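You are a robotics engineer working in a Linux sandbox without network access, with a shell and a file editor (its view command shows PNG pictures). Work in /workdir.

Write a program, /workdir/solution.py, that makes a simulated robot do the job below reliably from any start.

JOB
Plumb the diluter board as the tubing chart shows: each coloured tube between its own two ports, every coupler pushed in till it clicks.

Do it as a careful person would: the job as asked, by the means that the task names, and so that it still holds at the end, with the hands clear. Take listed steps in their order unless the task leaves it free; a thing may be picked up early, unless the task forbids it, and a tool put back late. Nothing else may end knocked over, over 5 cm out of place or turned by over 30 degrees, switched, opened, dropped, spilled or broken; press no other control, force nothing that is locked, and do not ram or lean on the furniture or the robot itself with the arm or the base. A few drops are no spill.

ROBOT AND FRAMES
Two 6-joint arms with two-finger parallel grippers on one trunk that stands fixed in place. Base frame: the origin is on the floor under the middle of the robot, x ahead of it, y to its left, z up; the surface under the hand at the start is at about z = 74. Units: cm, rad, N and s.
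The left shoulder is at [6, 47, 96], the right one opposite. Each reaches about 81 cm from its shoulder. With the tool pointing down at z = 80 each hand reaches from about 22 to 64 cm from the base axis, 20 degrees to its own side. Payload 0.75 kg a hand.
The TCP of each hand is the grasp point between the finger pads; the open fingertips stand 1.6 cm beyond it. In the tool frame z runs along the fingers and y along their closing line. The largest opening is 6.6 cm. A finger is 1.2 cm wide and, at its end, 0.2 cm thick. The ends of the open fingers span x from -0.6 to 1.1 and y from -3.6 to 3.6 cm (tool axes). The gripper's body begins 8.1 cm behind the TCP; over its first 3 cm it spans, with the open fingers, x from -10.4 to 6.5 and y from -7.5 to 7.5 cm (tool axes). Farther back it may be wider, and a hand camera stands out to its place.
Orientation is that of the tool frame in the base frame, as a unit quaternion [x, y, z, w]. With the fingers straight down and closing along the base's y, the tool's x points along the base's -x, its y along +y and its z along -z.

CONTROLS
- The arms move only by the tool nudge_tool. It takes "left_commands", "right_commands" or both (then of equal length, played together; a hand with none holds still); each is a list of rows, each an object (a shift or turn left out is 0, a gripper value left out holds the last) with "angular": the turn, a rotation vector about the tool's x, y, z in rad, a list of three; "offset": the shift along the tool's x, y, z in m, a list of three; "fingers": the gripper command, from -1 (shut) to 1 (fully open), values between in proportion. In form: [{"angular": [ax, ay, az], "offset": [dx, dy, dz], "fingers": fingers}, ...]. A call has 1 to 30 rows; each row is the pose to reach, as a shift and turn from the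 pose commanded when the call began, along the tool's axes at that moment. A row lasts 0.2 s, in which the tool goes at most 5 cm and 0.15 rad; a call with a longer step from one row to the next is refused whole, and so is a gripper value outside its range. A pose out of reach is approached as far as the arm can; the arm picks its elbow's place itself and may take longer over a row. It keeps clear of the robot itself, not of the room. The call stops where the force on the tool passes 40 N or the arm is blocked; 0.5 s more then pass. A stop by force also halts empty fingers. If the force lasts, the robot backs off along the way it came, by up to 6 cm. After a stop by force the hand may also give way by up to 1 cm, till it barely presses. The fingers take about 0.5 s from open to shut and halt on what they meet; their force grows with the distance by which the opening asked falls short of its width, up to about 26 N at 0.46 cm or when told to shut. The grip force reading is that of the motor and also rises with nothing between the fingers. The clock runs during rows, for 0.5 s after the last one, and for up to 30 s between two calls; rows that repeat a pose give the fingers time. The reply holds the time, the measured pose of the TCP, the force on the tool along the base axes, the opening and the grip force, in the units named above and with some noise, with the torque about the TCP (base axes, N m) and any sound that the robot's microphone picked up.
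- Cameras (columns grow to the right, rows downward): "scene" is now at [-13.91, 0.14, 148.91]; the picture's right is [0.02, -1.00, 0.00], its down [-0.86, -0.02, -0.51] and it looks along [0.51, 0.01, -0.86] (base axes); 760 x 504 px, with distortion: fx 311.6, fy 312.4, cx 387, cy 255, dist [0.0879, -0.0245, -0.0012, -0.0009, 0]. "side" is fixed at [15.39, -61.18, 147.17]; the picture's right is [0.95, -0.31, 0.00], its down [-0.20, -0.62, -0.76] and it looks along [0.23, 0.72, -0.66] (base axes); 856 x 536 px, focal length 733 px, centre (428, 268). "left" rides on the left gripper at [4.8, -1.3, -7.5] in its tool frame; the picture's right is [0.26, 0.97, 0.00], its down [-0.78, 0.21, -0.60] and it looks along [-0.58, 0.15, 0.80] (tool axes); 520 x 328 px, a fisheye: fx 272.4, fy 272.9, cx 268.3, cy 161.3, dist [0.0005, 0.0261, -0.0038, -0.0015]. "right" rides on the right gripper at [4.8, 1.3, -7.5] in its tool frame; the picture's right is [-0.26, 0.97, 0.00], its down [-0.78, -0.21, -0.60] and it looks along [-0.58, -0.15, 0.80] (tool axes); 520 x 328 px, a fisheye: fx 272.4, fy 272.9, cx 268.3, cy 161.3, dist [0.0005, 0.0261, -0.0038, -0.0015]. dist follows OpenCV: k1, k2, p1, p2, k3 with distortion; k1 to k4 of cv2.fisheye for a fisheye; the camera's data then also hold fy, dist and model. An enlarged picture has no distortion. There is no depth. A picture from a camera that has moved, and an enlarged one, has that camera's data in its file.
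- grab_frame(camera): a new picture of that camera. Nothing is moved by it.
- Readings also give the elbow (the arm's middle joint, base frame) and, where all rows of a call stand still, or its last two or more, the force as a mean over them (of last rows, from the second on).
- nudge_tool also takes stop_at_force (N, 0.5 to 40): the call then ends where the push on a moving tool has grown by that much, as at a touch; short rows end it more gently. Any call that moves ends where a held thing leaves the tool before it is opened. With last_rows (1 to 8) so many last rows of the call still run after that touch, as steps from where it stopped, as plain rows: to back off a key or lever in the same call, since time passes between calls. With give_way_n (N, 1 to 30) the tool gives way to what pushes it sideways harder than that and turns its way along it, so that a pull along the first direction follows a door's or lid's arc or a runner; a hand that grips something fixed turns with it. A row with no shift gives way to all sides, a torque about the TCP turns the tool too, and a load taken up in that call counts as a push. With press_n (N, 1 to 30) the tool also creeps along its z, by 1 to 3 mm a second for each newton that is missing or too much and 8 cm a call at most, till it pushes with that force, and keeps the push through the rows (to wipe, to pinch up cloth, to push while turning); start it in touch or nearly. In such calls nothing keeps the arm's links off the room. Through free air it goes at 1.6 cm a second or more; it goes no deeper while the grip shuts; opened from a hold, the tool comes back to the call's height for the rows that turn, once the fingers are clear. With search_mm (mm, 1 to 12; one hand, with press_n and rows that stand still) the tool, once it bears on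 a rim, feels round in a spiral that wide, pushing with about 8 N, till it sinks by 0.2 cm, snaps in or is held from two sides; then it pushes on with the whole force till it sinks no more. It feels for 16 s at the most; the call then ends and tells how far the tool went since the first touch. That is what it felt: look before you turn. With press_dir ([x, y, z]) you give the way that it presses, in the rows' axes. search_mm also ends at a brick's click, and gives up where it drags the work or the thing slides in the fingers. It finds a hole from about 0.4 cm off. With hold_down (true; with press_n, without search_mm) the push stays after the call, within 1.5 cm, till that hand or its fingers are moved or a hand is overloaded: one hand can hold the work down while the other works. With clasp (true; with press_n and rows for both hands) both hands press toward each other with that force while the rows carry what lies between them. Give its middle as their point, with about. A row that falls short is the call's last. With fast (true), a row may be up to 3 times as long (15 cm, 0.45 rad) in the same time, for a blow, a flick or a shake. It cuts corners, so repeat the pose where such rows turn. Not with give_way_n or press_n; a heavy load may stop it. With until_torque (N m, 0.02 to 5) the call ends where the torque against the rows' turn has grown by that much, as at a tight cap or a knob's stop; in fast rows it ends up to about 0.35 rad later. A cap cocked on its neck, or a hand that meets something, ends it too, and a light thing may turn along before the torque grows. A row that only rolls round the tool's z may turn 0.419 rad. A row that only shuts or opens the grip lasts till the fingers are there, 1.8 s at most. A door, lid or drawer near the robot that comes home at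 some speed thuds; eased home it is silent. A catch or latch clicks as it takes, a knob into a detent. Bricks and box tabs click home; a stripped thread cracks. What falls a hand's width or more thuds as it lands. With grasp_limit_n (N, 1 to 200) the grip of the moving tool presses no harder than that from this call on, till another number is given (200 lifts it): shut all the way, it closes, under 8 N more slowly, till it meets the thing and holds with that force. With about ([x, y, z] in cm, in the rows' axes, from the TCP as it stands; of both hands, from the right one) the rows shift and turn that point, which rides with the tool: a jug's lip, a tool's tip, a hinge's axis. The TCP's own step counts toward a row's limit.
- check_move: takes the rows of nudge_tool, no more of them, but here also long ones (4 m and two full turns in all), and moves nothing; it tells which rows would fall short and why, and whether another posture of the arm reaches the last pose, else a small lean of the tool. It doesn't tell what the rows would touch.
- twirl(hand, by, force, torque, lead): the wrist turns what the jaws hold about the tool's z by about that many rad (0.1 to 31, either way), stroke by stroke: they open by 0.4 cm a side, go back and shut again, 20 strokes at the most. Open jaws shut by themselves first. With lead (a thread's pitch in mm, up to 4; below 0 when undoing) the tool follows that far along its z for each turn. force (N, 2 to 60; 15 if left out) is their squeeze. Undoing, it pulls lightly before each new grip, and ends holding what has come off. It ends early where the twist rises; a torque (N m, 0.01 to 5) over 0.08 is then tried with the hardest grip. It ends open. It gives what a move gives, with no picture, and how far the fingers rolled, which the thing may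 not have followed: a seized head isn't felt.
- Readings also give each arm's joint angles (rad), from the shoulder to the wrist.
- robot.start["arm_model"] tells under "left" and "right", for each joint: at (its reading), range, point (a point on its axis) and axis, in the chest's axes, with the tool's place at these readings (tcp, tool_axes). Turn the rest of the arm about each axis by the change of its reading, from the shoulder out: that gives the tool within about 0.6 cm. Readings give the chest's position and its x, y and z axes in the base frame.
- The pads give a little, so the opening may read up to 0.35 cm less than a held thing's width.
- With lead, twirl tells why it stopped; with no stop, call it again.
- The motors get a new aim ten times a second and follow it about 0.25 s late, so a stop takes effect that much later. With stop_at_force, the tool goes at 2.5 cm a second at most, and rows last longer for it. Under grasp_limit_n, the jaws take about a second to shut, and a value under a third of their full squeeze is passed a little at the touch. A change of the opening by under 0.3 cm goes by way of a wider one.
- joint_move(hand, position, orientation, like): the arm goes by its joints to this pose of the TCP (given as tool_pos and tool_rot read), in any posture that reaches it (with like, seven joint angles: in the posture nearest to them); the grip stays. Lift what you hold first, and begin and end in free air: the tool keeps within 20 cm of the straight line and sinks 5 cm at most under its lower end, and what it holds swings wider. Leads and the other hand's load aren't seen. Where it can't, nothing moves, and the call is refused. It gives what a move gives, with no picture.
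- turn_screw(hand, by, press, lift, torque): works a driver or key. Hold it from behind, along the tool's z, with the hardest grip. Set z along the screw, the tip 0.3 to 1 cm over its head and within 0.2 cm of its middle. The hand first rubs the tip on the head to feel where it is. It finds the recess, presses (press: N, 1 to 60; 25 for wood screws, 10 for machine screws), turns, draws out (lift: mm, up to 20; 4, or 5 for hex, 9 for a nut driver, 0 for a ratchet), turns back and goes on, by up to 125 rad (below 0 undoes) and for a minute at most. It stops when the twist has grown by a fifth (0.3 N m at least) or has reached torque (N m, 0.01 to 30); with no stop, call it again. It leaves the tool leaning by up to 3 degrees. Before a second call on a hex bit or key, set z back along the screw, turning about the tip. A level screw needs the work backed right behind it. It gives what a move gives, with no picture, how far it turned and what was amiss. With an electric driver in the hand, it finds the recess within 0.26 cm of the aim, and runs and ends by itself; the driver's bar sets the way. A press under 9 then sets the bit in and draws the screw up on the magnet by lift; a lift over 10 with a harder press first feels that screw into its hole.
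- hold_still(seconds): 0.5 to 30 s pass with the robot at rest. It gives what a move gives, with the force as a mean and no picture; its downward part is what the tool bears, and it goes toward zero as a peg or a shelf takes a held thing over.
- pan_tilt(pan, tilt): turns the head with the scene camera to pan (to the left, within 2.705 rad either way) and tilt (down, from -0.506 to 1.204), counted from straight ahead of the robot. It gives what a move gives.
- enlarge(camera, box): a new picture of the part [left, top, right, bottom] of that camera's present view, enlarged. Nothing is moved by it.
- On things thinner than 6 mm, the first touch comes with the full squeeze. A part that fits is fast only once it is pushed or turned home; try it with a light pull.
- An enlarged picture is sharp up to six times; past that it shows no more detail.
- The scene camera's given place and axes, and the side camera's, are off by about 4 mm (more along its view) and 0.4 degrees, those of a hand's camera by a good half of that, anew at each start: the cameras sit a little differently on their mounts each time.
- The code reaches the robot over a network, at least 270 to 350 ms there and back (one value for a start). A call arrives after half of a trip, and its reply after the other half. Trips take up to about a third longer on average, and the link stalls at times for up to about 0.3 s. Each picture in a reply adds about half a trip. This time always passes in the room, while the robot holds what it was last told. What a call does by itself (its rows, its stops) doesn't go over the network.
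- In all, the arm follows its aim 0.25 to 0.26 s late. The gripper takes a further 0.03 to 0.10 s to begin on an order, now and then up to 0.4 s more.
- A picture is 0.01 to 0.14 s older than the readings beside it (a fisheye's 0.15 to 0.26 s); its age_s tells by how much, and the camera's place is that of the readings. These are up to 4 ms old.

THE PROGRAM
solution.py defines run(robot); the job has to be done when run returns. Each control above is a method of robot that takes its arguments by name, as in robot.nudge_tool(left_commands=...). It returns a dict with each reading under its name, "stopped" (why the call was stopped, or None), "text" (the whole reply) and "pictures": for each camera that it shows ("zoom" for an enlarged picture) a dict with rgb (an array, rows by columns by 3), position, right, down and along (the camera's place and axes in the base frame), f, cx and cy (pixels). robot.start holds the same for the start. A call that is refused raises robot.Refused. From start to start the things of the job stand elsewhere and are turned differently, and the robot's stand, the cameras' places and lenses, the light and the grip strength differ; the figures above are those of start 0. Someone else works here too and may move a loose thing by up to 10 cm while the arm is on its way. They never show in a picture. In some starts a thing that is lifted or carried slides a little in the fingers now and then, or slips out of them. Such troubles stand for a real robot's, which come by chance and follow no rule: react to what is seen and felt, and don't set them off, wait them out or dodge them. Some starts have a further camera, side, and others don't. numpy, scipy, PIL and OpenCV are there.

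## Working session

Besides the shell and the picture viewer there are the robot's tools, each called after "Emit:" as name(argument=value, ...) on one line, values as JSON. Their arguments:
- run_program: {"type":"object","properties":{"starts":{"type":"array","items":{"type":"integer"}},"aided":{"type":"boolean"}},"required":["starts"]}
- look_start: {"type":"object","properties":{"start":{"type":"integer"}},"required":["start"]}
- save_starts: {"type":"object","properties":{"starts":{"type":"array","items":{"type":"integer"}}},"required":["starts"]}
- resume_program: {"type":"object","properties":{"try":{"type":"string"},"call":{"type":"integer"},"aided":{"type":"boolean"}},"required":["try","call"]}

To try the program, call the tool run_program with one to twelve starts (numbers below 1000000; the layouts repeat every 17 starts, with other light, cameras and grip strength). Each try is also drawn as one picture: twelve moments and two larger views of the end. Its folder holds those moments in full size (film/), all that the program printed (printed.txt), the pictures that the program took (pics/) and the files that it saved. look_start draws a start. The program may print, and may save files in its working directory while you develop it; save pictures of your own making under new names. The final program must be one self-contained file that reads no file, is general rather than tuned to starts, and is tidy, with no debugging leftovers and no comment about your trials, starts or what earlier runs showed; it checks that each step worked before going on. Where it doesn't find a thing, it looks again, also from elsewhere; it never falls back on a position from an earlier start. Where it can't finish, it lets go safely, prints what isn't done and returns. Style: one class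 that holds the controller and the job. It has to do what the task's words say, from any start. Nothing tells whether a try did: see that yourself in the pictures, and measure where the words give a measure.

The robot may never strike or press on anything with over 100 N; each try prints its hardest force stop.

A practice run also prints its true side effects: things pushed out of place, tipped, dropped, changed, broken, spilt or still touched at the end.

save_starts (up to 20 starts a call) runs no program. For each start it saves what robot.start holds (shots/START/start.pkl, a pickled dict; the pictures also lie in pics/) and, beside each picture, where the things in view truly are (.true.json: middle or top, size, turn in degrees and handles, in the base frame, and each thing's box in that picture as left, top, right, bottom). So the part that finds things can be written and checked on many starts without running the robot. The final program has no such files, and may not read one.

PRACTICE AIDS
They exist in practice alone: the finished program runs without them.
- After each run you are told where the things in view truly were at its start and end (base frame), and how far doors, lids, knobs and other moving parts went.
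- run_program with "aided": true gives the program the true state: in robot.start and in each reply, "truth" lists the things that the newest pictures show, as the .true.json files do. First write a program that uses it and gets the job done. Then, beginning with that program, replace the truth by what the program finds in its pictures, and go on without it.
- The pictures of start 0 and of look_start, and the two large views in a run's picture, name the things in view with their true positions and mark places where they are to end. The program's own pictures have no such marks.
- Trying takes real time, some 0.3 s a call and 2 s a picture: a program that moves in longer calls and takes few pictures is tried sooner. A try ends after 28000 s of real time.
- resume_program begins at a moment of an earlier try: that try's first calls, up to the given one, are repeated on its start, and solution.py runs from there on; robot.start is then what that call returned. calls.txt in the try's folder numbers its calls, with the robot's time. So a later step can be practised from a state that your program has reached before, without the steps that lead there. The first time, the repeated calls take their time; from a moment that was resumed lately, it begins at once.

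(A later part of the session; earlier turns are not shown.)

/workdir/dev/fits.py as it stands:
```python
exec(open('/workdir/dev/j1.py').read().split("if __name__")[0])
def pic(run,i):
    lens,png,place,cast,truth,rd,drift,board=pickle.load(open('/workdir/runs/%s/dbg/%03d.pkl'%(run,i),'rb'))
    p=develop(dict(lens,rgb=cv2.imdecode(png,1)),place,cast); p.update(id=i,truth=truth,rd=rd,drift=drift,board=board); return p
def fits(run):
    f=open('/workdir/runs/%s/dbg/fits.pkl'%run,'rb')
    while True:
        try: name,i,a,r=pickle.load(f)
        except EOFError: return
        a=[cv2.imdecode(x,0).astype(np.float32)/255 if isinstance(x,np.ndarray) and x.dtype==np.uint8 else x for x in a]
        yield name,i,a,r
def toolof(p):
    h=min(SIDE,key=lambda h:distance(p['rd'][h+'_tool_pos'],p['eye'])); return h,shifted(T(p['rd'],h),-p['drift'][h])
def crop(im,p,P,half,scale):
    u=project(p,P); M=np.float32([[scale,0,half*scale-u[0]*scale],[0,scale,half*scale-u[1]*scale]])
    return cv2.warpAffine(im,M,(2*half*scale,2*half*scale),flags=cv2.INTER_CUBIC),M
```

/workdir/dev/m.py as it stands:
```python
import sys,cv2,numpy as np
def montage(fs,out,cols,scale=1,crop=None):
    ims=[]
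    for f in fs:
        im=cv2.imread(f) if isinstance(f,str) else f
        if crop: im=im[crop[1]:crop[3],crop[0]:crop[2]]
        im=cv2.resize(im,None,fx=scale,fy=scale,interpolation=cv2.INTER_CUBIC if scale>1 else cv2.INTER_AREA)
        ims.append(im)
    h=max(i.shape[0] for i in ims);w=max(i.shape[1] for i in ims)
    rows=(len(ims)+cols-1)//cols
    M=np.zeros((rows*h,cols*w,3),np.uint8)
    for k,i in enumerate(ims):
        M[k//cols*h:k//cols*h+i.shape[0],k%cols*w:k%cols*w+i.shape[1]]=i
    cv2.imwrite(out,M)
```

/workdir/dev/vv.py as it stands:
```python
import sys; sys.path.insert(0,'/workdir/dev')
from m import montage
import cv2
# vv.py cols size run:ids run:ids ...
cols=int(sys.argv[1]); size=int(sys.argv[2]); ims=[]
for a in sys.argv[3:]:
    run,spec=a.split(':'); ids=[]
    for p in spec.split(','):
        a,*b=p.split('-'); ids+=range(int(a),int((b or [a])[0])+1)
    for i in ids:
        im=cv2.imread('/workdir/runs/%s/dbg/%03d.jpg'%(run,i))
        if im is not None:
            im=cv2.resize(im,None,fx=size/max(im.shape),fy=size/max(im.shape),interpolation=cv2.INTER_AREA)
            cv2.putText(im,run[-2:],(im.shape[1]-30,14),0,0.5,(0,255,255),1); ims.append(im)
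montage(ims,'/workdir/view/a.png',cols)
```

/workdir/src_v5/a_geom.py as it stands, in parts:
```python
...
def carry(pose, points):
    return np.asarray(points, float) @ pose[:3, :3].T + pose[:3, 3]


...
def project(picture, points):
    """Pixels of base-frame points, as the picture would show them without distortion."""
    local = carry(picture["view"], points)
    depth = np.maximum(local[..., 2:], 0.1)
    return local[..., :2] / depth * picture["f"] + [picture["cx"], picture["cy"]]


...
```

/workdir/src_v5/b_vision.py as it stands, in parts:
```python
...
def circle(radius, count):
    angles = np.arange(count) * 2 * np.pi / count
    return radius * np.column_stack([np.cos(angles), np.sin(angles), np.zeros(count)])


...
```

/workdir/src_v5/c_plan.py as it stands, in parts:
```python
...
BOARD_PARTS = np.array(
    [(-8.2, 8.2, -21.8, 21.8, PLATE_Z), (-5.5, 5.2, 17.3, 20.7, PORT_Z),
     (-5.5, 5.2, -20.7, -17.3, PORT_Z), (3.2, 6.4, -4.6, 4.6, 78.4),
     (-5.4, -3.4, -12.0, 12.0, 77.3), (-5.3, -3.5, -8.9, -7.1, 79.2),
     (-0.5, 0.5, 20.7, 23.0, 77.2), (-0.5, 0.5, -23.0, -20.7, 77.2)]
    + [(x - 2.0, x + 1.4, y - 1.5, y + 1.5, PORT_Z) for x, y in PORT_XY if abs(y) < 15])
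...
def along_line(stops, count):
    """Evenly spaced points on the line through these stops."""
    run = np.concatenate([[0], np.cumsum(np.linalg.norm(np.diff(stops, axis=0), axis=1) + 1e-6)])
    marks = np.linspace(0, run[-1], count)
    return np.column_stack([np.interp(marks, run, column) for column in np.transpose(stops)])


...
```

View /workdir/view/a.png

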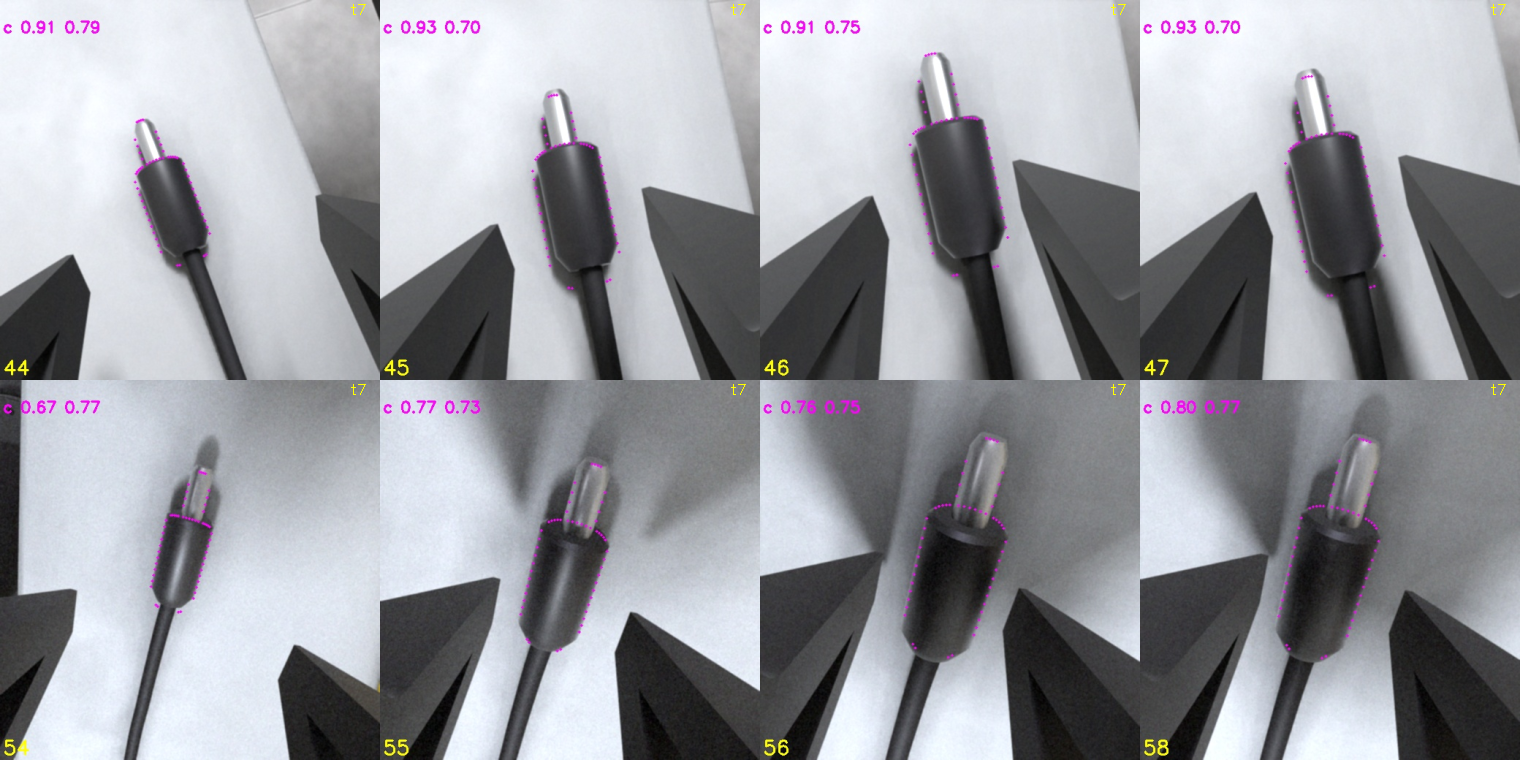

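```bash
cd /workdir && python dev/s.py 019_start13 610 640 | cut -c1-200 | grep -v seen | head -24;  python dev/s.py 019_start13 875 1040 | cut -c1-180 | grep -v "seen\|let_go\|advance None" | head -90
```

```text
===== 019_start13
610.5 #295 drive r 37 to [28.00 -45.00 102.00] err [-0.23 -0.11 0.09] dq (4, -12, 6, -9, 1, 3) w 4.97 F (6, 0, 1) 
610.5 #295 < advance None 
610.5 #296 > advance black PLAN 0.6 r a52 -17,-2>capillary out h0
610.5 #296 > approach black PLAN 0.6 r a52 -17,-2>capillary out h0
620.4 #298 drive r 30 to [32.76 -11.10 83.21] err [-0.04 -0.07 -0.15] dq (0, 0, 7, -4, -9, 2) w 4.97 F (-2, -4, 2) 
620.4 #299 fit_coupler pic95 black at [33.65 -9.32 75.43] d [-0.06 1.21 -0.20] ax [-0.59 0.51 -0.62] deg 12.82 m 0.71 0.84
620.4 #299 < approach (PLAN 0.6 r a52 -17,-2>capillary out h0, ([33.65 -9.32 75.43], [-0.59 0.51 -0.62])) 
620.4 #299 > pick right black PLAN 0.6 r a52 -17,-2>capillary out h0 ([33.65 -9.32 75.43], [-0.59 0.51 -0.62])
624.9 #300 drive r 9 to [33.93 -10.19 79.18] err [0.08 -0.11 -0.08] dq (-4, 0, 4, 4, -6, -6) w 2.67 F (-2, -3, 2) 
624.9 #301 fit_coupler pic96 black at [33.31 -9.84 75.17] d [-0.34 -0.52 -0.26] ax [-0.61 0.50 -0.62] deg 0.97 m 0.72 0.82
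627.9 #302 drive r 7 to [33.78 -10.47 76.73] err [-0.11 0.06 0.03] dq (4, -1, 0, -5, 2, 10) w 2.67 F (-3, -4, 2) 
629.9 #303 drive r 6 to [33.78 -10.47 76.73] err [0.06 -0.02 0.04] dq (-1, -1, 1, 0, -3, 2) w 2.67 F (-3, -4, 3) 
629.9 #304 fit_coupler pic97 black at [33.38 -9.79 75.45] d [0.07 0.05 0.28] ax [-0.81 0.49 -0.33] deg 20.23 m 0.14 0.43
629.9 #305 fit_coupler pic98 black at [34.68 -10.31 74.04] d [1.37 -0.47 -1.13] ax [-0.43 0.36 -0.83] deg 18.15 m 0.13 0.41
629.9 #305 < pick False 
629.9 #305 > let_go right
632.5 #306 grip r 2.70 -> 2.67 0.10
634.3 #307 drive r 5 to [33.42 -11.06 81.70] err [-0.12 -0.00 -0.03] dq (1, 1, -1, 4, 6, -6) w 2.67 F (4, 4, -3) 
634.3 #307 < let_go None 
===== 019_start13
889.0 #415 drive r 23 to [39.66 -20.02 81.86] err [-0.12 -0.06 0.07] dq (1, -6, 8, -1, -3, -3) w 4.98 F (-5, -4, 1) 
889.0 #416 fit_coupler pic133 yellow at [40.74 -21.36 74.93] d [0.07 1.27 0.19] ax [0.05 -1.00 0.00] deg 3.53 m 1.00 0.88
889.0 #416 < approach (PLAN 7.8 r a70 -10,-14>-19,-25 h-106, ([40.74 -21.36 74.93], [0.05 -1.00 0.00])) 
889.0 #416 > pick right yellow PLAN 7.8 r a70 -10,-14>-19,-25 h-106 ([40.74 -21.36 74.93], [0.05 -1.00 0.00])
893.0 #417 drive r 8 to [40.17 -19.67 78.37] err [-0.08 0.03 -0.12] dq (3, 0, 6, -5, -8, 3) w 2.68 F (-2, -3, 2) 
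893.0 #418 fit_coupler pic134 yellow at [40.48 -21.14 74.98] d [-0.26 0.23 0.04] ax [0.06 -1.00 0.01] deg 0.52 m 1.00 0.84
896.0 #419 drive r 7 to [40.18 -19.93 76.28] err [0.12 0.25 0.50] dq (5, -7, -6, -6, 10, 6) w 2.64 F (-1, 2, 13) 
898.0 #420 drive r 6 to [40.18 -19.93 76.28] err [0.14 0.24 0.49] dq (2, -11, -1, -3, 0, 4) w 2.63 F (-4, 1, 20) 
900.0 #421 drive r 6 to [40.18 -19.93 76.28] err [0.13 0.24 0.49] dq (3, -9, -4, -3, 5, 2) w 2.63 F (-5, 0, 20) 
902.1 #422 drive r 6 to [40.18 -19.93 76.28] err [0.14 0.21 0.49] dq (0, -7, -9, 6, 11, -9) w 2.63 F (-8, -4, 23) 
902.1 #423 fit_coupler pic135 yellow at [40.29 -21.24 74.82] d [-0.19 -0.10 -0.16] ax [0.05 -1.00 0.02] deg 0.43 m 0.97 0.82
904.8 #424 drive r 6 to [39.99 -20.02 76.11] err [0.29 0.35 0.64] dq (3, -11, -6, -5, 2, 2) w 2.65 F (-1, 3, 25) 
906.9 #425 drive r 6 to [39.99 -20.02 76.11] err [0.29 0.34 0.63] dq (2, -13, -2, -5, -4, 4) w 2.65 F (-2, 2, 27) 
908.9 #426 drive r 6 to [39.99 -20.02 76.11] err [0.29 0.34 0.63] dq (1, -14, -2, -2, -4, 3) w 2.65 F (-2, 2, 28) 
910.9 #427 drive r 6 to [39.99 -20.02 76.11] err [0.27 0.33 0.64] dq (0, -16, 1, -2, -8, 1) w 2.68 F (0, 5, 25) 
910.9 #428 fit_coupler pic136 yellow at [40.28 -21.19 74.82] d [-0.01 0.04 -0.01] ax [0.05 -1.00 0.01] deg 0.35 m 1.00 0.86
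913.6 #429 drive r 6 to [39.98 -19.98 76.12] err [0.28 0.29 0.64] dq (-1, -14, -3, 3, -1, -6) w 2.69 F (0, 4, 23) 
915.6 #430 drive r 6 to [39.98 -19.98 76.12] err [0.28 0.29 0.64] dq (-1, -15, -2, 2, -4, -4) w 2.68 F (2, 5, 24) 
917.6 #431 drive r 6 to [39.98 -19.98 76.12] err [0.28 0.30 0.64] dq (0, -12, -4, -1, 1, 0) w 2.69 F (0, 5, 24) 
919.7 #432 drive r 6 to [39.98 -19.98 76.12] err [0.22 0.31 0.64] dq (2, -15, 1, -3, -5, 4) w 2.70 F (2, 5, 24) 
919.7 #433 fit_coupler pic137 yellow at [40.23 -21.18 74.82] d [-0.05 0.01 0.01] ax [0.05 -1.00 0.01] deg 0.09 m 1.00 0.86
921.6 #434 grip r 0 -> 0.00 25.20
921.6 #434 < pick False 
922.9 #435 grip r 2.70 -> 2.57 0.10
924.7 #436 drive r 5 to [38.65 -18.33 81.53] err [-0.64 -0.87 -1.04] dq (-9, 13, 19, 20, 3, 3) w 2.70 F (0, 0, -4) 
930.1 #437 drive r 23 to [28.00 -45.00 102.00] err [-0.20 0.12 0.08] dq (5, -10, 5, 2, 1, 6) w 5.01 F (5, 2, 1) 
930.1 #438 > advance yellow PLAN 9.2 r a70 -11,11>-23,13 h118
930.1 #438 > approach yellow PLAN 9.2 r a70 -11,11>-23,13 h118
944.4 #441 drive r 36 to [40.20 -0.47 81.70] err [-0.14 0.31 0.32] dq (5, -5, -1, 3, -3, 1) w 5.01 F (-2, -2, 3) 
944.4 #442 fit_coupler pic139 yellow at [39.26 2.44 74.24] d [-0.93 0.31 -0.50] ax [-0.06 1.00 -0.03] deg 3.54 m 1.00 0.96
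944.4 #442 < approach (PLAN 9.2 r a70 -11,11>-23,13 h118, ([39.26 2.44 74.24], [-0.06 1.00 -0.03])) 
944.4 #442 > pick right yellow PLAN 9.2 r a70 -11,11>-23,13 h118 ([39.26 2.44 74.24], [-0.06 1.00 -0.03])
948.6 #443 drive r 9 to [39.30 0.79 77.57] err [0.00 0.22 0.25] dq (1, -3, 0, 5, -5, -6) w 2.70 F (-3, -3, 2) 
948.6 #444 fit_coupler pic140 yellow at [38.98 2.64 74.37] d [-0.28 0.20 0.13] ax [-0.06 1.00 -0.02] deg 0.43 m 1.00 0.91
951.5 #445 drive r 7 to [39.03 1.45 75.55] err [0.55 -0.24 0.98] dq (-10, -14, -9, -7, 22, 13) w 2.57 F (-11, -17, 15) 
953.6 #446 drive r 6 to [39.03 1.45 75.55] err [0.58 -0.20 0.96] dq (-10, -18, 3, -2, 5, 16) w 2.54 F (-13, -21, 22) 
955.6 #447 drive r 6 to [39.03 1.45 75.55] err [0.62 -0.12 0.95] dq (-10, -17, 1, 0, 2, 2) w 2.54 F (-10, -19, 22) 
957.6 #448 drive r 6 to [39.03 1.45 75.55] err [0.72 -0.00 0.96] dq (-10, -14, -5, 0, 2, 0) w 2.55 F (-8, -17, 22) 
957.6 #449 fit_coupler pic141 yellow at [38.92 2.75 74.29] d [-0.06 0.11 -0.08] ax [-0.07 1.00 -0.02] deg 0.33 m 0.88 0.92
960.3 #450 drive r 6 to [38.97 1.57 75.47] err [0.78 -0.12 1.04] dq (-11, -17, 0, -3, 0, -6) w 2.55 F (-12, -22, 24) 
962.3 #451 drive r 6 to [38.97 1.57 75.47] err [0.80 -0.11 1.04] dq (-11, -13, -10, -5, 11, 0) w 2.55 F (-12, -22, 23) 
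964.4 #452 drive r 6 to [38.97 1.57 75.47] err [0.77 -0.12 1.04] dq (-14, -17, -1, 10, 2, -7) w 2.57 F (-11, -22, 23) 
966.4 #453 drive r 6 to [38.97 1.57 75.47] err [0.75 -0.11 1.04] dq (-11, -21, 7, 3, -9, -3) w 2.59 F (-9, -18, 23) 
966.4 #454 fit_coupler pic142 yellow at [38.92 2.76 74.28] d [-0.00 0.01 -0.00] ax [-0.07 1.00 -0.02] deg 0.18 m 0.92 0.90
969.2 #455 drive r 6 to [38.97 1.57 75.46] err [0.76 -0.12 1.04] dq (-10, -19, 2, -3, -3, 0) w 2.57 F (-11, -19, 22) 
971.2 #456 drive r 6 to [38.97 1.57 75.46] err [0.74 -0.12 1.05] dq (-11, -18, 1, -1, 0, -1) w 2.61 F (-4, -13, 20) 
973.2 #457 drive r 6 to [38.97 1.57 75.46] err [0.76 -0.12 1.05] dq (-12, -16, -5, 0, 7, 2) w 2.60 F (-7, -15, 20) 
975.3 #458 drive r 6 to [38.97 1.57 75.46] err [0.70 -0.11 0.99] dq (-10, -21, 10, 1, -13, -2) w 2.63 F (-4, -10, 20) 
975.3 #459 fit_coupler pic143 yellow at [38.90 2.75 74.32] d [-0.02 -0.01 0.03] ax [-0.06 0.99 0.08] deg 5.87 m 0.96 0.92
977.2 #460 grip r 0 -> 0.00 25.60
977.2 #460 < pick False 
978.4 #461 grip r 2.70 -> 2.68 0.00
980.3 #462 drive r 5 to [39.74 0.38 81.24] err [-0.99 0.18 -1.12] dq (15, 15, 9, 1, -4, -11) w 2.70 F (6, 6, -4) 
989.0 #464 drive r 35 to [28.00 -45.00 102.00] err [-0.11 0.04 0.07] dq (8, -5, 2, -6, 2, 10) w 5.01 F (4, 0, 1) 
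989.0 #465 > advance yellow PLAN 12.9 l a90 -10,11>-23,13 h118
989.0 #465 > approach yellow PLAN 12.9 l a90 -10,11>-23,13 h118
1000.9 #467 drive l 26 to [39.75 1.76 81.93] err [0.20 0.10 0.12] dq (-3, -3, 2, -3, -3, -3) w 4.97 F (-4, 5, 1) 
1000.9 #468 fit_coupler pic145 yellow at [40.52 2.16 74.84] d [-0.29 -0.30 0.10] ax [0.05 1.00 0.03] deg 2.96 m 0.73 0.88
1000.9 #468 < approach (PLAN 12.9 l a90 -10,11>-23,13 h118, ([40.52 2.16 74.84], [0.05 1.00 0.03])) 
1000.9 #468 > pick left yellow PLAN 12.9 l a90 -10,11>-23,13 h118 ([40.52 2.16 74.84], [0.05 1.00 0.03])
1004.8 #469 drive l 8 to [39.94 1.42 78.24] err [-0.05 -0.04 0.05] dq (1, 0, -1, 0, 2, 0) w 2.67 F (-5, 9, 2) 
1004.8 #470 fit_coupler pic146 yellow at [40.37 2.05 74.98] d [-0.15 -0.11 0.14] ax [0.04 1.00 0.07] deg 2.36 m 0.90 0.89
1007.7 #471 drive l 7 to [40.09 1.27 76.17] err [-0.22 -0.07 0.11] dq (3, -5, 6, 1, 0, 1) w 2.63 F (-7, 8, 3) 
1009.7 #472 drive l 6 to [40.09 1.27 76.17] err [-0.26 -0.21 0.22] dq (6, -4, 1, -1, 3, 1) w 2.63 F (-7, 7, 4) 
1011.8 #473 drive l 6 to [40.09 1.27 76.17] err [-0.23 -0.15 0.08] dq (4, -2, 0, 4, 2, 5) w 2.59 F (-7, 7, 7) 
1013.8 #474 drive l 6 to [40.09 1.27 76.17] err [-0.26 -0.08 -0.03] dq (5, -1, 3, 0, 1, 2) w 2.60 F (-4, 6, 4) 
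1013.8 #475 fit_coupler pic147 yellow at [40.33 1.95 74.95] d [-0.04 -0.09 -0.03] ax [0.04 1.00 0.06] deg 0.31 m 0.86 0.89
1016.5 #476 drive l 6 to [40.05 1.19 76.15] err [-0.18 -0.08 -0.03] dq (4, 2, -3, -1, 6, 4) w 2.57 F (-13, 15, 7) 
1018.5 #477 drive l 6 to [40.05 1.19 76.15] err [-0.19 -0.14 -0.04] dq (3, 0, 1, 2, -2, 0) w 2.56 F (-14, 15, 9) 
1020.6 #478 drive l 6 to [40.05 1.19 76.15] err [-0.20 -0.08 -0.02] dq (3, 0, -1, 3, 3, -2) w 2.57 F (-10, 10, 7) 
1022.6 #479 drive l 6 to [40.05 1.19 76.15] err [-0.20 -0.10 -0.03] dq (3, -4, 9, 1, -8, -1) w 2.57 F (-12, 13, 7) 
1022.6 #480 fit_coupler pic148 yellow at [40.35 1.96 74.94] d [0.02 0.00 -0.01] ax [0.04 1.00 0.06] deg 0.06 m 0.88 0.89
1025.4 #481 drive l 6 to [40.07 1.19 76.13] err [-0.20 -0.12 0.03] dq (4, 2, -6, 3, 8, -4) w 2.56 F (-11, 11, 8) 
1027.4 #482 drive l 6 to [40.07 1.19 76.13] err [-0.17 -0.20 0.03] dq (4, 3, -8, 1, 6, 6) w 2.54 F (-14, 14, 10) 
1029.4 #483 drive l 6 to [40.07 1.19 76.13] err [-0.17 -0.25 0.02] dq (6, 4, -9, -3, 5, 7) w 2.52 F (-8, 4, 13) 
1031.4 #484 drive l 6 to [40.07 1.19 76.13] err [-0.20 -0.19 -0.00] dq (5, 0, 0, 1, -2, -4) w 2.57 F (-13, 13, 7) 
1031.4 #485 fit_coupler pic149 yellow at [40.38 1.92 74.96] d [0.02 -0.04 0.02] ax [0.04 1.00 0.06] deg 0.07 m 0.87 0.89
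1033.3 #486 grip l 0 -> 1.31 32.80
1033.3 #486 < pick True 
1033.3 #486 > put_down left yellow [41.16 -22.54 74.74]
```

```bash
cd /workdir && python dev/vv.py 5 300 019_start13:96-98,132,134,136,140,142,146,148
```

```text
(no output)
```

View /workdir/view/a.png

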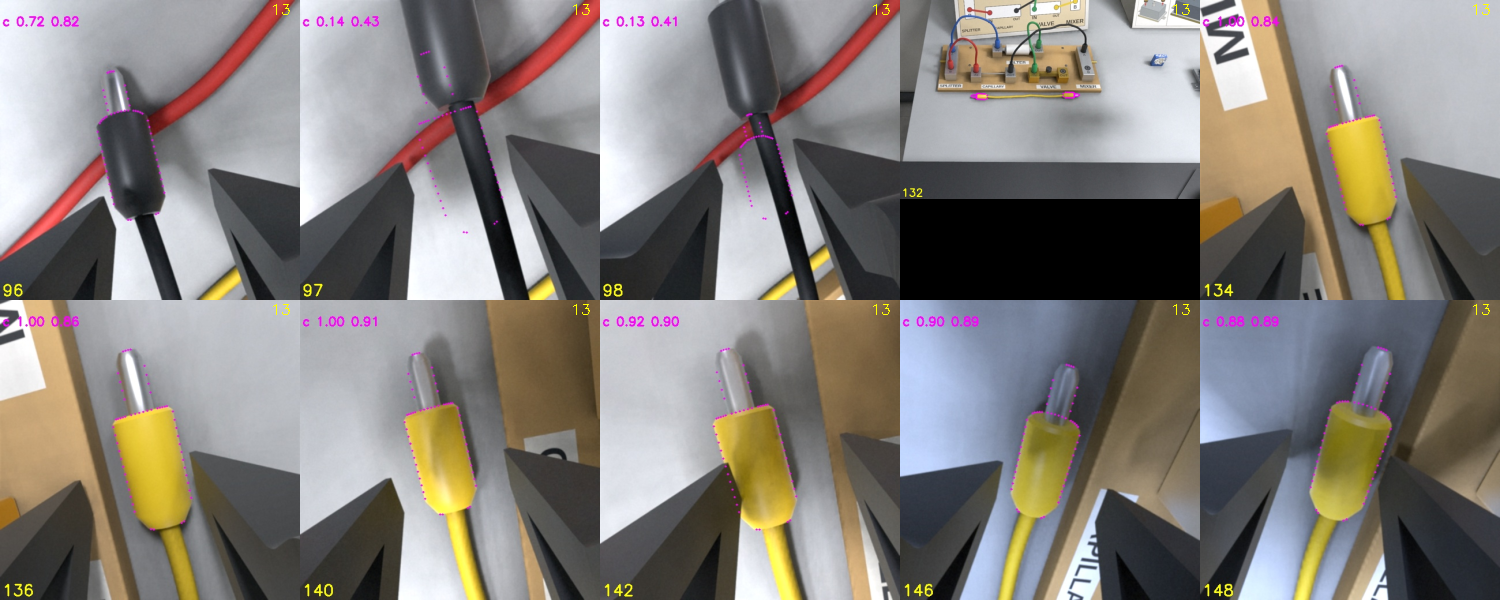

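```bash
cd /workdir && cat > /tmp/a.py <<'E'
exec(open('/workdir/dev/fits.py').read())
sys.path.insert(0,'/workdir/dev'); from m import montage
ims=[]
for run,i in (('019_start13',132),('019_start13',4),('019_start13',6),('019_start11',4),('019_start13',146),('019_start13',140)):
    p=pic(run,i); im=np.ascontiguousarray((np.clip(p['rgb']/np.percentile(p['rgb'],99),0,1)*255).astype(np.uint8)[...,::-1])
    s=2 if i==132 else 1
    im=cv2.resize(im,None,fx=s,fy=s,interpolation=cv2.INTER_CUBIC)
    for (x0,x1,y0,y1,z) in BOARD_PARTS[:1]:
        for zz,c in ((z,(255,0,255)),(74,(0,255,0))):
            pts=along_line([(x0,y0,zz),(x1,y0,zz),(x1,y1,zz),(x0,y1,zz),(x0,y0,zz)],240)
            for u in project(p,carry(p['board'],pts)): cv2.circle(im,tuple(int(v) for v in np.clip(u*s+(s-1)/2,-999,9999)),1,c,-1)
    if i==132: im=im[80:450,80:800]
    ims.append(cv2.resize(im,None,fx=500/im.shape[1],fy=500/im.shape[1],interpolation=cv2.INTER_AREA)); print(p['board'][:2,3])
montage(ims,'/workdir/view/a.png',3)
E
python /tmp/a.py
```

```text
[50.69 -8.76]
[50.69 -8.76]
[50.69 -8.76]
[57.68  1.5 ]
[50.69 -8.76]
[50.69 -8.76]
```

View /workdir/view/a.png

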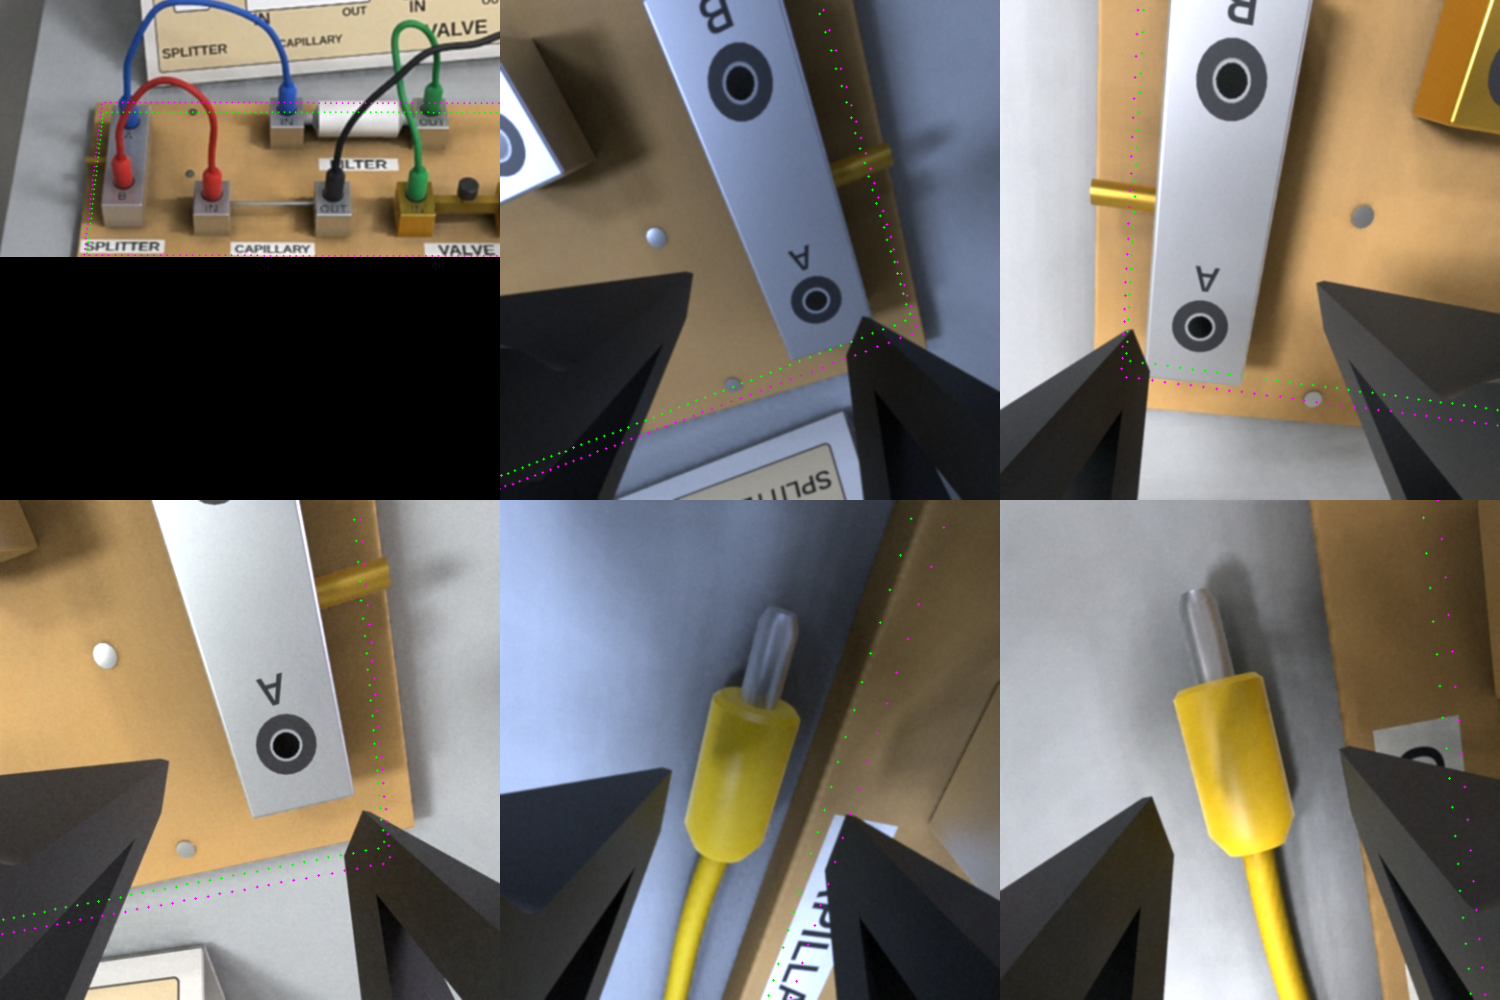

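```bash
cd /workdir && cat > /tmp/a.py <<'E'
exec(open('/workdir/dev/fits.py').read())
sys.path.insert(0,'/workdir/dev'); from m import montage
ims=[]
for run,i in (('019_start13',132),('019_start4',38),('019_start9',8)):
    p=pic(run,i); im=np.ascontiguousarray((np.clip(p['rgb']/np.percentile(p['rgb'],99),0,1)*255).astype(np.uint8)[...,::-1])
    s=24
    xs=np.arange(12,-13,-1/s); ys=np.arange(26,-26,-1/s)
    g=np.stack(np.meshgrid(xs,ys,[75.2],indexing='ij'),-1)[:,:,0]
    o=cv2.remap(im,project(p,carry(p['board'],g)).astype(np.float32),None,cv2.INTER_CUBIC)
    for x in (-10,-9,-8,8,9): 
        for y in range(-24,25,2): cv2.circle(o,(int((26-y)*s),int((12-x)*s)),2,(255,0,255),-1)
    for y in (-23,-22,22,23): 
        for x in range(-10,10,2): cv2.circle(o,(int((26-y)*s),int((12-x)*s)),2,(0,255,0),-1)
    ims.append(o)
montage(ims[:2],'/workdir/view/a.png',1)
E
python /tmp/a.py
```

```text
(no output)
```

View /workdir/view/a.png

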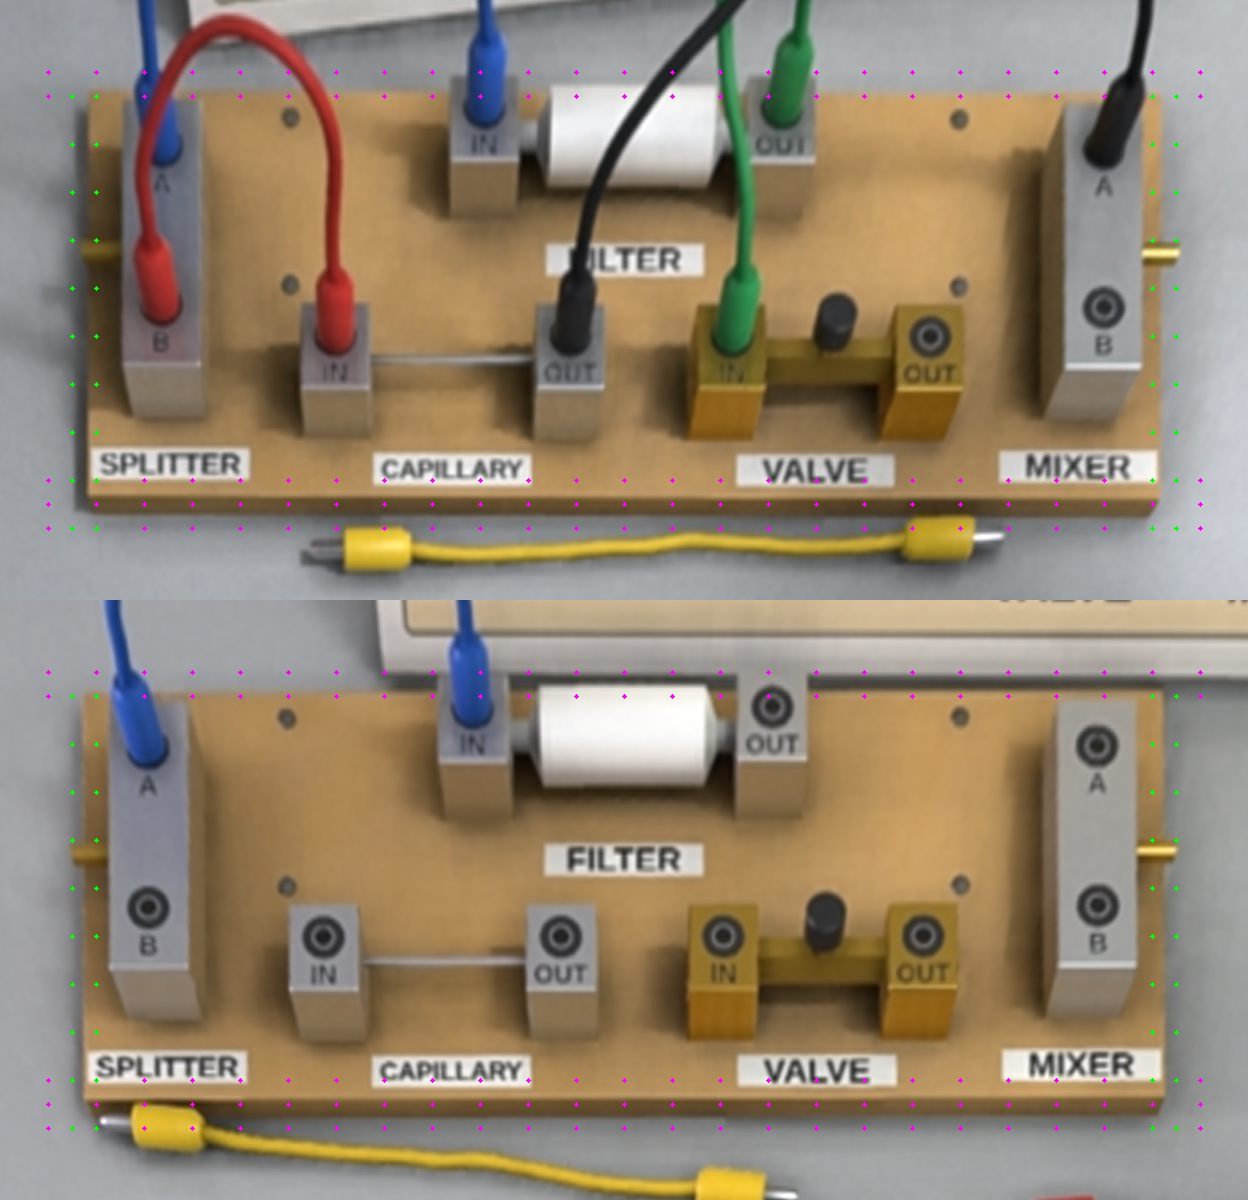

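```bash
cd /workdir && python dev/s.py 019_start14 240 262 | cut -c1-200 | grep -v seen | tail -14;  python dev/s.py 019_start16 360 440 'seen|search|advance|approach|fit_' | cut -c1-180 | head -40; python dev/s.py 019_start13 380 450 'seen|advance|approach|fit_' | cut -c1-180 | head -40; cat dev/ed.py
```

```text
250.1 #113 fit_port pic37 d [1.14 -1.43 1.14] n [-0.01 -0.05 1.00]
250.1 #113 SIGHT tip-port(fwd,left,up) [-1.96 1.30 1.86] tilt [-25.22 -1.60] held [1.17 -0.03 1.18] a74.8 y-1.0 
250.1 #113 < find_port ([57.27 -10.42 79.24], [-0.01 -0.05 1.00]) 
250.1 #113 > line_up right green filter out [57.27 -10.42 79.24] [-0.01 -0.05 1.00]
250.1 #113 < line_up None 
250.1 #113 < plug False 
250.1 #113 < deliver False 
250.1 #113 > put_down right green [49.04 -10.07 97.56]
257.6 #114 drive r 20 to [38.25 -21.95 77.73] err [0.07 0.04 -0.00] dq (3, 0, -3, -3, -7, 6) w 1.29 F (-2, -2, 4) 
257.6 #114 < put_down None 
257.6 #114 > let_go right
259.0 #115 grip r 2.70 -> 2.70 0.10
260.9 #116 drive r 5 to [37.13 -23.96 81.91] err [0.17 -0.08 0.10] dq (-6, -1, -2, 1, 4, -10) w 2.70 F (4, 2, -4) 
260.9 #116 < let_go None 
===== 019_start16
374.0 #173 < advance None 
374.0 #174 seen red pic51 [32.92 3.41 74.74] [-0.15 0.99 -0.00] true-seen [1.38 -0.41 -0.04]
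374.0 #174 seen red pic51 [37.12 -20.86 74.74] [0.20 -0.98 -0.00] true-seen [1.48 -0.74 -0.04]
374.0 #174 seen yellow pic51 [36.91 -8.26 74.74] [0.01 -1.00 -0.00] true-seen [1.49 -0.64 -0.04]
374.0 #174 seen yellow pic51 [37.41 16.39 74.74] [0.05 1.00 -0.00] true-seen [1.39 -0.29 -0.04]
374.0 #174 > search black
423.3 #190 < search PLAN 1.3 l a52 -13,5>capillary out h-80 
423.3 #190 > advance black PLAN 1.3 l a52 -13,5>capillary out h-80
423.3 #190 > approach black PLAN 1.3 l a52 -13,5>capillary out h-80
430.2 #193 fit_coupler pic58 black at [37.15 1.22 75.47] d [0.27 -0.61 -0.22] ax [-0.50 0.60 -0.63] deg 15.63 m 0.83 0.91
436.6 #195 fit_coupler pic59 black at [37.04 1.21 75.53] d [-0.11 -0.02 0.22] ax [-0.50 0.61 -0.61] deg 1.28 m 0.77 0.82
436.6 #195 < approach (PLAN 4.7 l a52 -12,5>capillary out h-80, ([37.04 1.21 75.53], [-0.50 0.61 -0.61])) 
===== 019_start13
391.7 #196 < advance None 
391.7 #197 seen green pic62 [38.13 4.42 75.65] [-0.21 0.58 -0.79] true-seen [0.07 -0.22 -0.05]
391.7 #197 seen red pic62 [34.47 3.36 74.74] [0.02 1.00 -0.00] true-seen [0.13 -0.26 -0.04]
391.7 #197 seen red pic62 [33.01 -21.43 74.74] [-0.06 -1.00 -0.00] true-seen [0.19 -0.37 -0.04]
391.7 #197 seen yellow pic62 [40.68 -22.56 74.74] [0.07 -1.00 -0.00] true-seen [0.12 -0.34 -0.04]
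391.7 #197 seen yellow pic62 [40.06 2.11 74.74] [-0.03 1.00 -0.00] true-seen [0.24 -0.01 -0.04]
391.7 #197 seen black pic62 [33.71 -36.28 74.74] [0.35 -0.94 -0.00] true-seen [0.39 -0.62 -0.04]
391.7 #197 seen black pic62 [23.91 0.02 74.74] [-0.16 0.99 -0.00] true-seen [-0.01 -0.32 -0.04]
391.7 #197 > advance green PLAN 8.9 r a52 -13,13>-21,-10 h20
391.7 #197 > approach green PLAN 8.9 r a52 -13,13>-21,-10 h20
407.2 #201 fit_coupler pic63 green at [36.78 6.24 76.45] d [-1.35 1.81 0.80] ax [-0.32 0.65 -0.69] deg 9.83 m 1.00 0.96
415.9 #203 fit_coupler pic64 green at [37.24 5.75 76.16] d [0.45 -0.49 0.70] ax [-0.30 0.66 -0.69] deg 1.20 m 1.00 0.98
415.9 #203 < approach (PLAN 8.8 r a52 -14,15>-22,-4 h-0, ([37.24 5.75 76.16], [-0.30 0.66 -0.69])) 
420.0 #205 fit_coupler pic65 green at [36.95 5.74 76.14] d [-0.28 -0.01 -0.02] ax [-0.30 0.65 -0.70] deg 0.52 m 0.99 0.93
422.9 #207 fit_coupler pic66 green at [36.83 5.65 76.04] d [-0.12 -0.09 -0.10] ax [-0.24 0.61 -0.76] deg 5.57 m 0.99 0.86
425.6 #209 fit_coupler pic67 green at [36.72 5.85 76.23] d [-0.11 0.20 0.19] ax [-0.30 0.65 -0.70] deg 5.30 m 1.00 1.00
428.4 #211 fit_coupler pic68 green at [36.79 5.71 76.06] d [0.06 -0.14 -0.17] ax [-0.30 0.65 -0.69] deg 0.46 m 1.00 0.88
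448.1 #216 < advance None 
448.1 #217 seen green pic69 [34.68 2.24 75.68] [-0.35 0.48 -0.80] true-seen [0.12 -0.24 -0.08]
448.1 #217 seen red pic69 [33.00 -21.34 74.74] [-0.06 -1.00 -0.00] true-seen [0.30 -0.36 -0.04]
448.1 #217 seen yellow pic69 [40.68 -22.65 74.74] [0.00 -1.00 -0.00] true-seen [0.12 -0.25 -0.04]
448.1 #217 seen yellow pic69 [40.19 2.33 74.74] [-0.05 1.00 -0.00] true-seen [0.11 -0.23 -0.04]
448.1 #217 seen black pic69 [33.72 -36.44 74.74] [0.22 -0.98 -0.00] true-seen [0.38 -0.46 -0.04]
448.1 #217 seen black pic69 [23.91 0.01 74.74] [-0.16 0.99 -0.00] true-seen [-0.01 -0.31 -0.04]
448.1 #217 > advance green PLAN 7.8 r a52 -16,11>filter out h70
448.1 #217 > approach green PLAN 7.8 r a52 -16,11>filter out h70
def sub(f,a,b):
    s=open(f).read(); assert s.count(a)==1,(f,s.count(a),a); open(f,'w').write(s.replace(a,b))
G,V,C,J=['/workdir/src/%s.py'%n for n in('a_geom','b_vision','c_plan','d_job')]
```

```bash
cd /workdir && python dev/vv.py 2 700 019_start16:51 019_start14:33,36,37; python dev/s.py 019_start14 226 251 | cut -c1-170 | grep -v seen | head -24
```

```text
===== 019_start14
235.0 #105 drive r 26 to [41.87 -25.39 83.31] err [-0.14 -0.10 -0.07] dq (-1, -1, 4, 0, 1, 4) w 4.98 F (-5, -3, 1) 
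235.0 #106 fit_coupler pic34 green at [42.19 -24.99 76.06] d [0.21 -0.33 0.38] ax [-0.25 -0.55 -0.79] deg 9.63 m 0.97 0.88
235.0 #106 < approach (PLAN 1.5 r a52 -9,-22>filter out h80, ([42.19 -24.99 76.06], [-0.25 -0.55 -0.79])) 
235.0 #106 > pick right green PLAN 1.5 r a52 -9,-22>filter out h80 ([42.19 -24.99 76.06], [-0.25 -0.55 -0.79])
239.4 #107 drive r 8 to [42.34 -25.10 79.94] err [-0.01 0.02 -0.03] dq (0, 0, 2, 4, -3, -3) w 2.70 F (-3, -2, 2) 
239.4 #108 fit_coupler pic35 green at [42.28 -25.32 76.05] d [0.09 -0.32 -0.01] ax [-0.27 -0.58 -0.77] deg 2.71 m 0.95 0.88
242.6 #109 drive r 7 to [42.51 -24.97 77.75] err [-0.11 -0.00 -0.05] dq (0, 0, 4, 5, -1, -1) w 2.70 F (-3, -2, 3) 
242.6 #110 fit_coupler pic36 green at [42.18 -25.45 75.99] d [-0.09 -0.13 -0.06] ax [-0.27 -0.58 -0.77] deg 0.43 m 0.94 0.86
244.7 #111 grip r 0 -> 1.29 28.30
244.7 #111 < pick True 
244.7 #111 > deliver right green [49.04 -10.07 97.56]
250.1 #112 drive r 22 to [55.71 -11.41 84.47] err [-0.04 -0.14 0.12] dq (0, -7, 6, -9, -3, 1) w 1.29 F (-7, -3, 1) 
250.1 #112 > plug right green filter out
250.1 #112 > find_port right green filter out
250.1 #113 fit_coupler pic37 green at [55.73 -11.37 82.94] d [-0.05 -0.45 0.02] ax [-0.04 -0.40 -0.92] deg 23.18 m 0.82 0.93
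250.1 #113 fit_port pic37 d [1.14 -1.43 1.14] n [-0.01 -0.05 1.00]
250.1 #113 SIGHT tip-port(fwd,left,up) [-1.96 1.30 1.86] tilt [-25.22 -1.60] held [1.17 -0.03 1.18] a74.8 y-1.0 
250.1 #113 < find_port ([57.27 -10.42 79.24], [-0.01 -0.05 1.00]) 
250.1 #113 > line_up right green filter out [57.27 -10.42 79.24] [-0.01 -0.05 1.00]
250.1 #113 < line_up None 
250.1 #113 < plug False 
250.1 #113 < deliver False 
250.1 #113 > put_down right green [49.04 -10.07 97.56]
```

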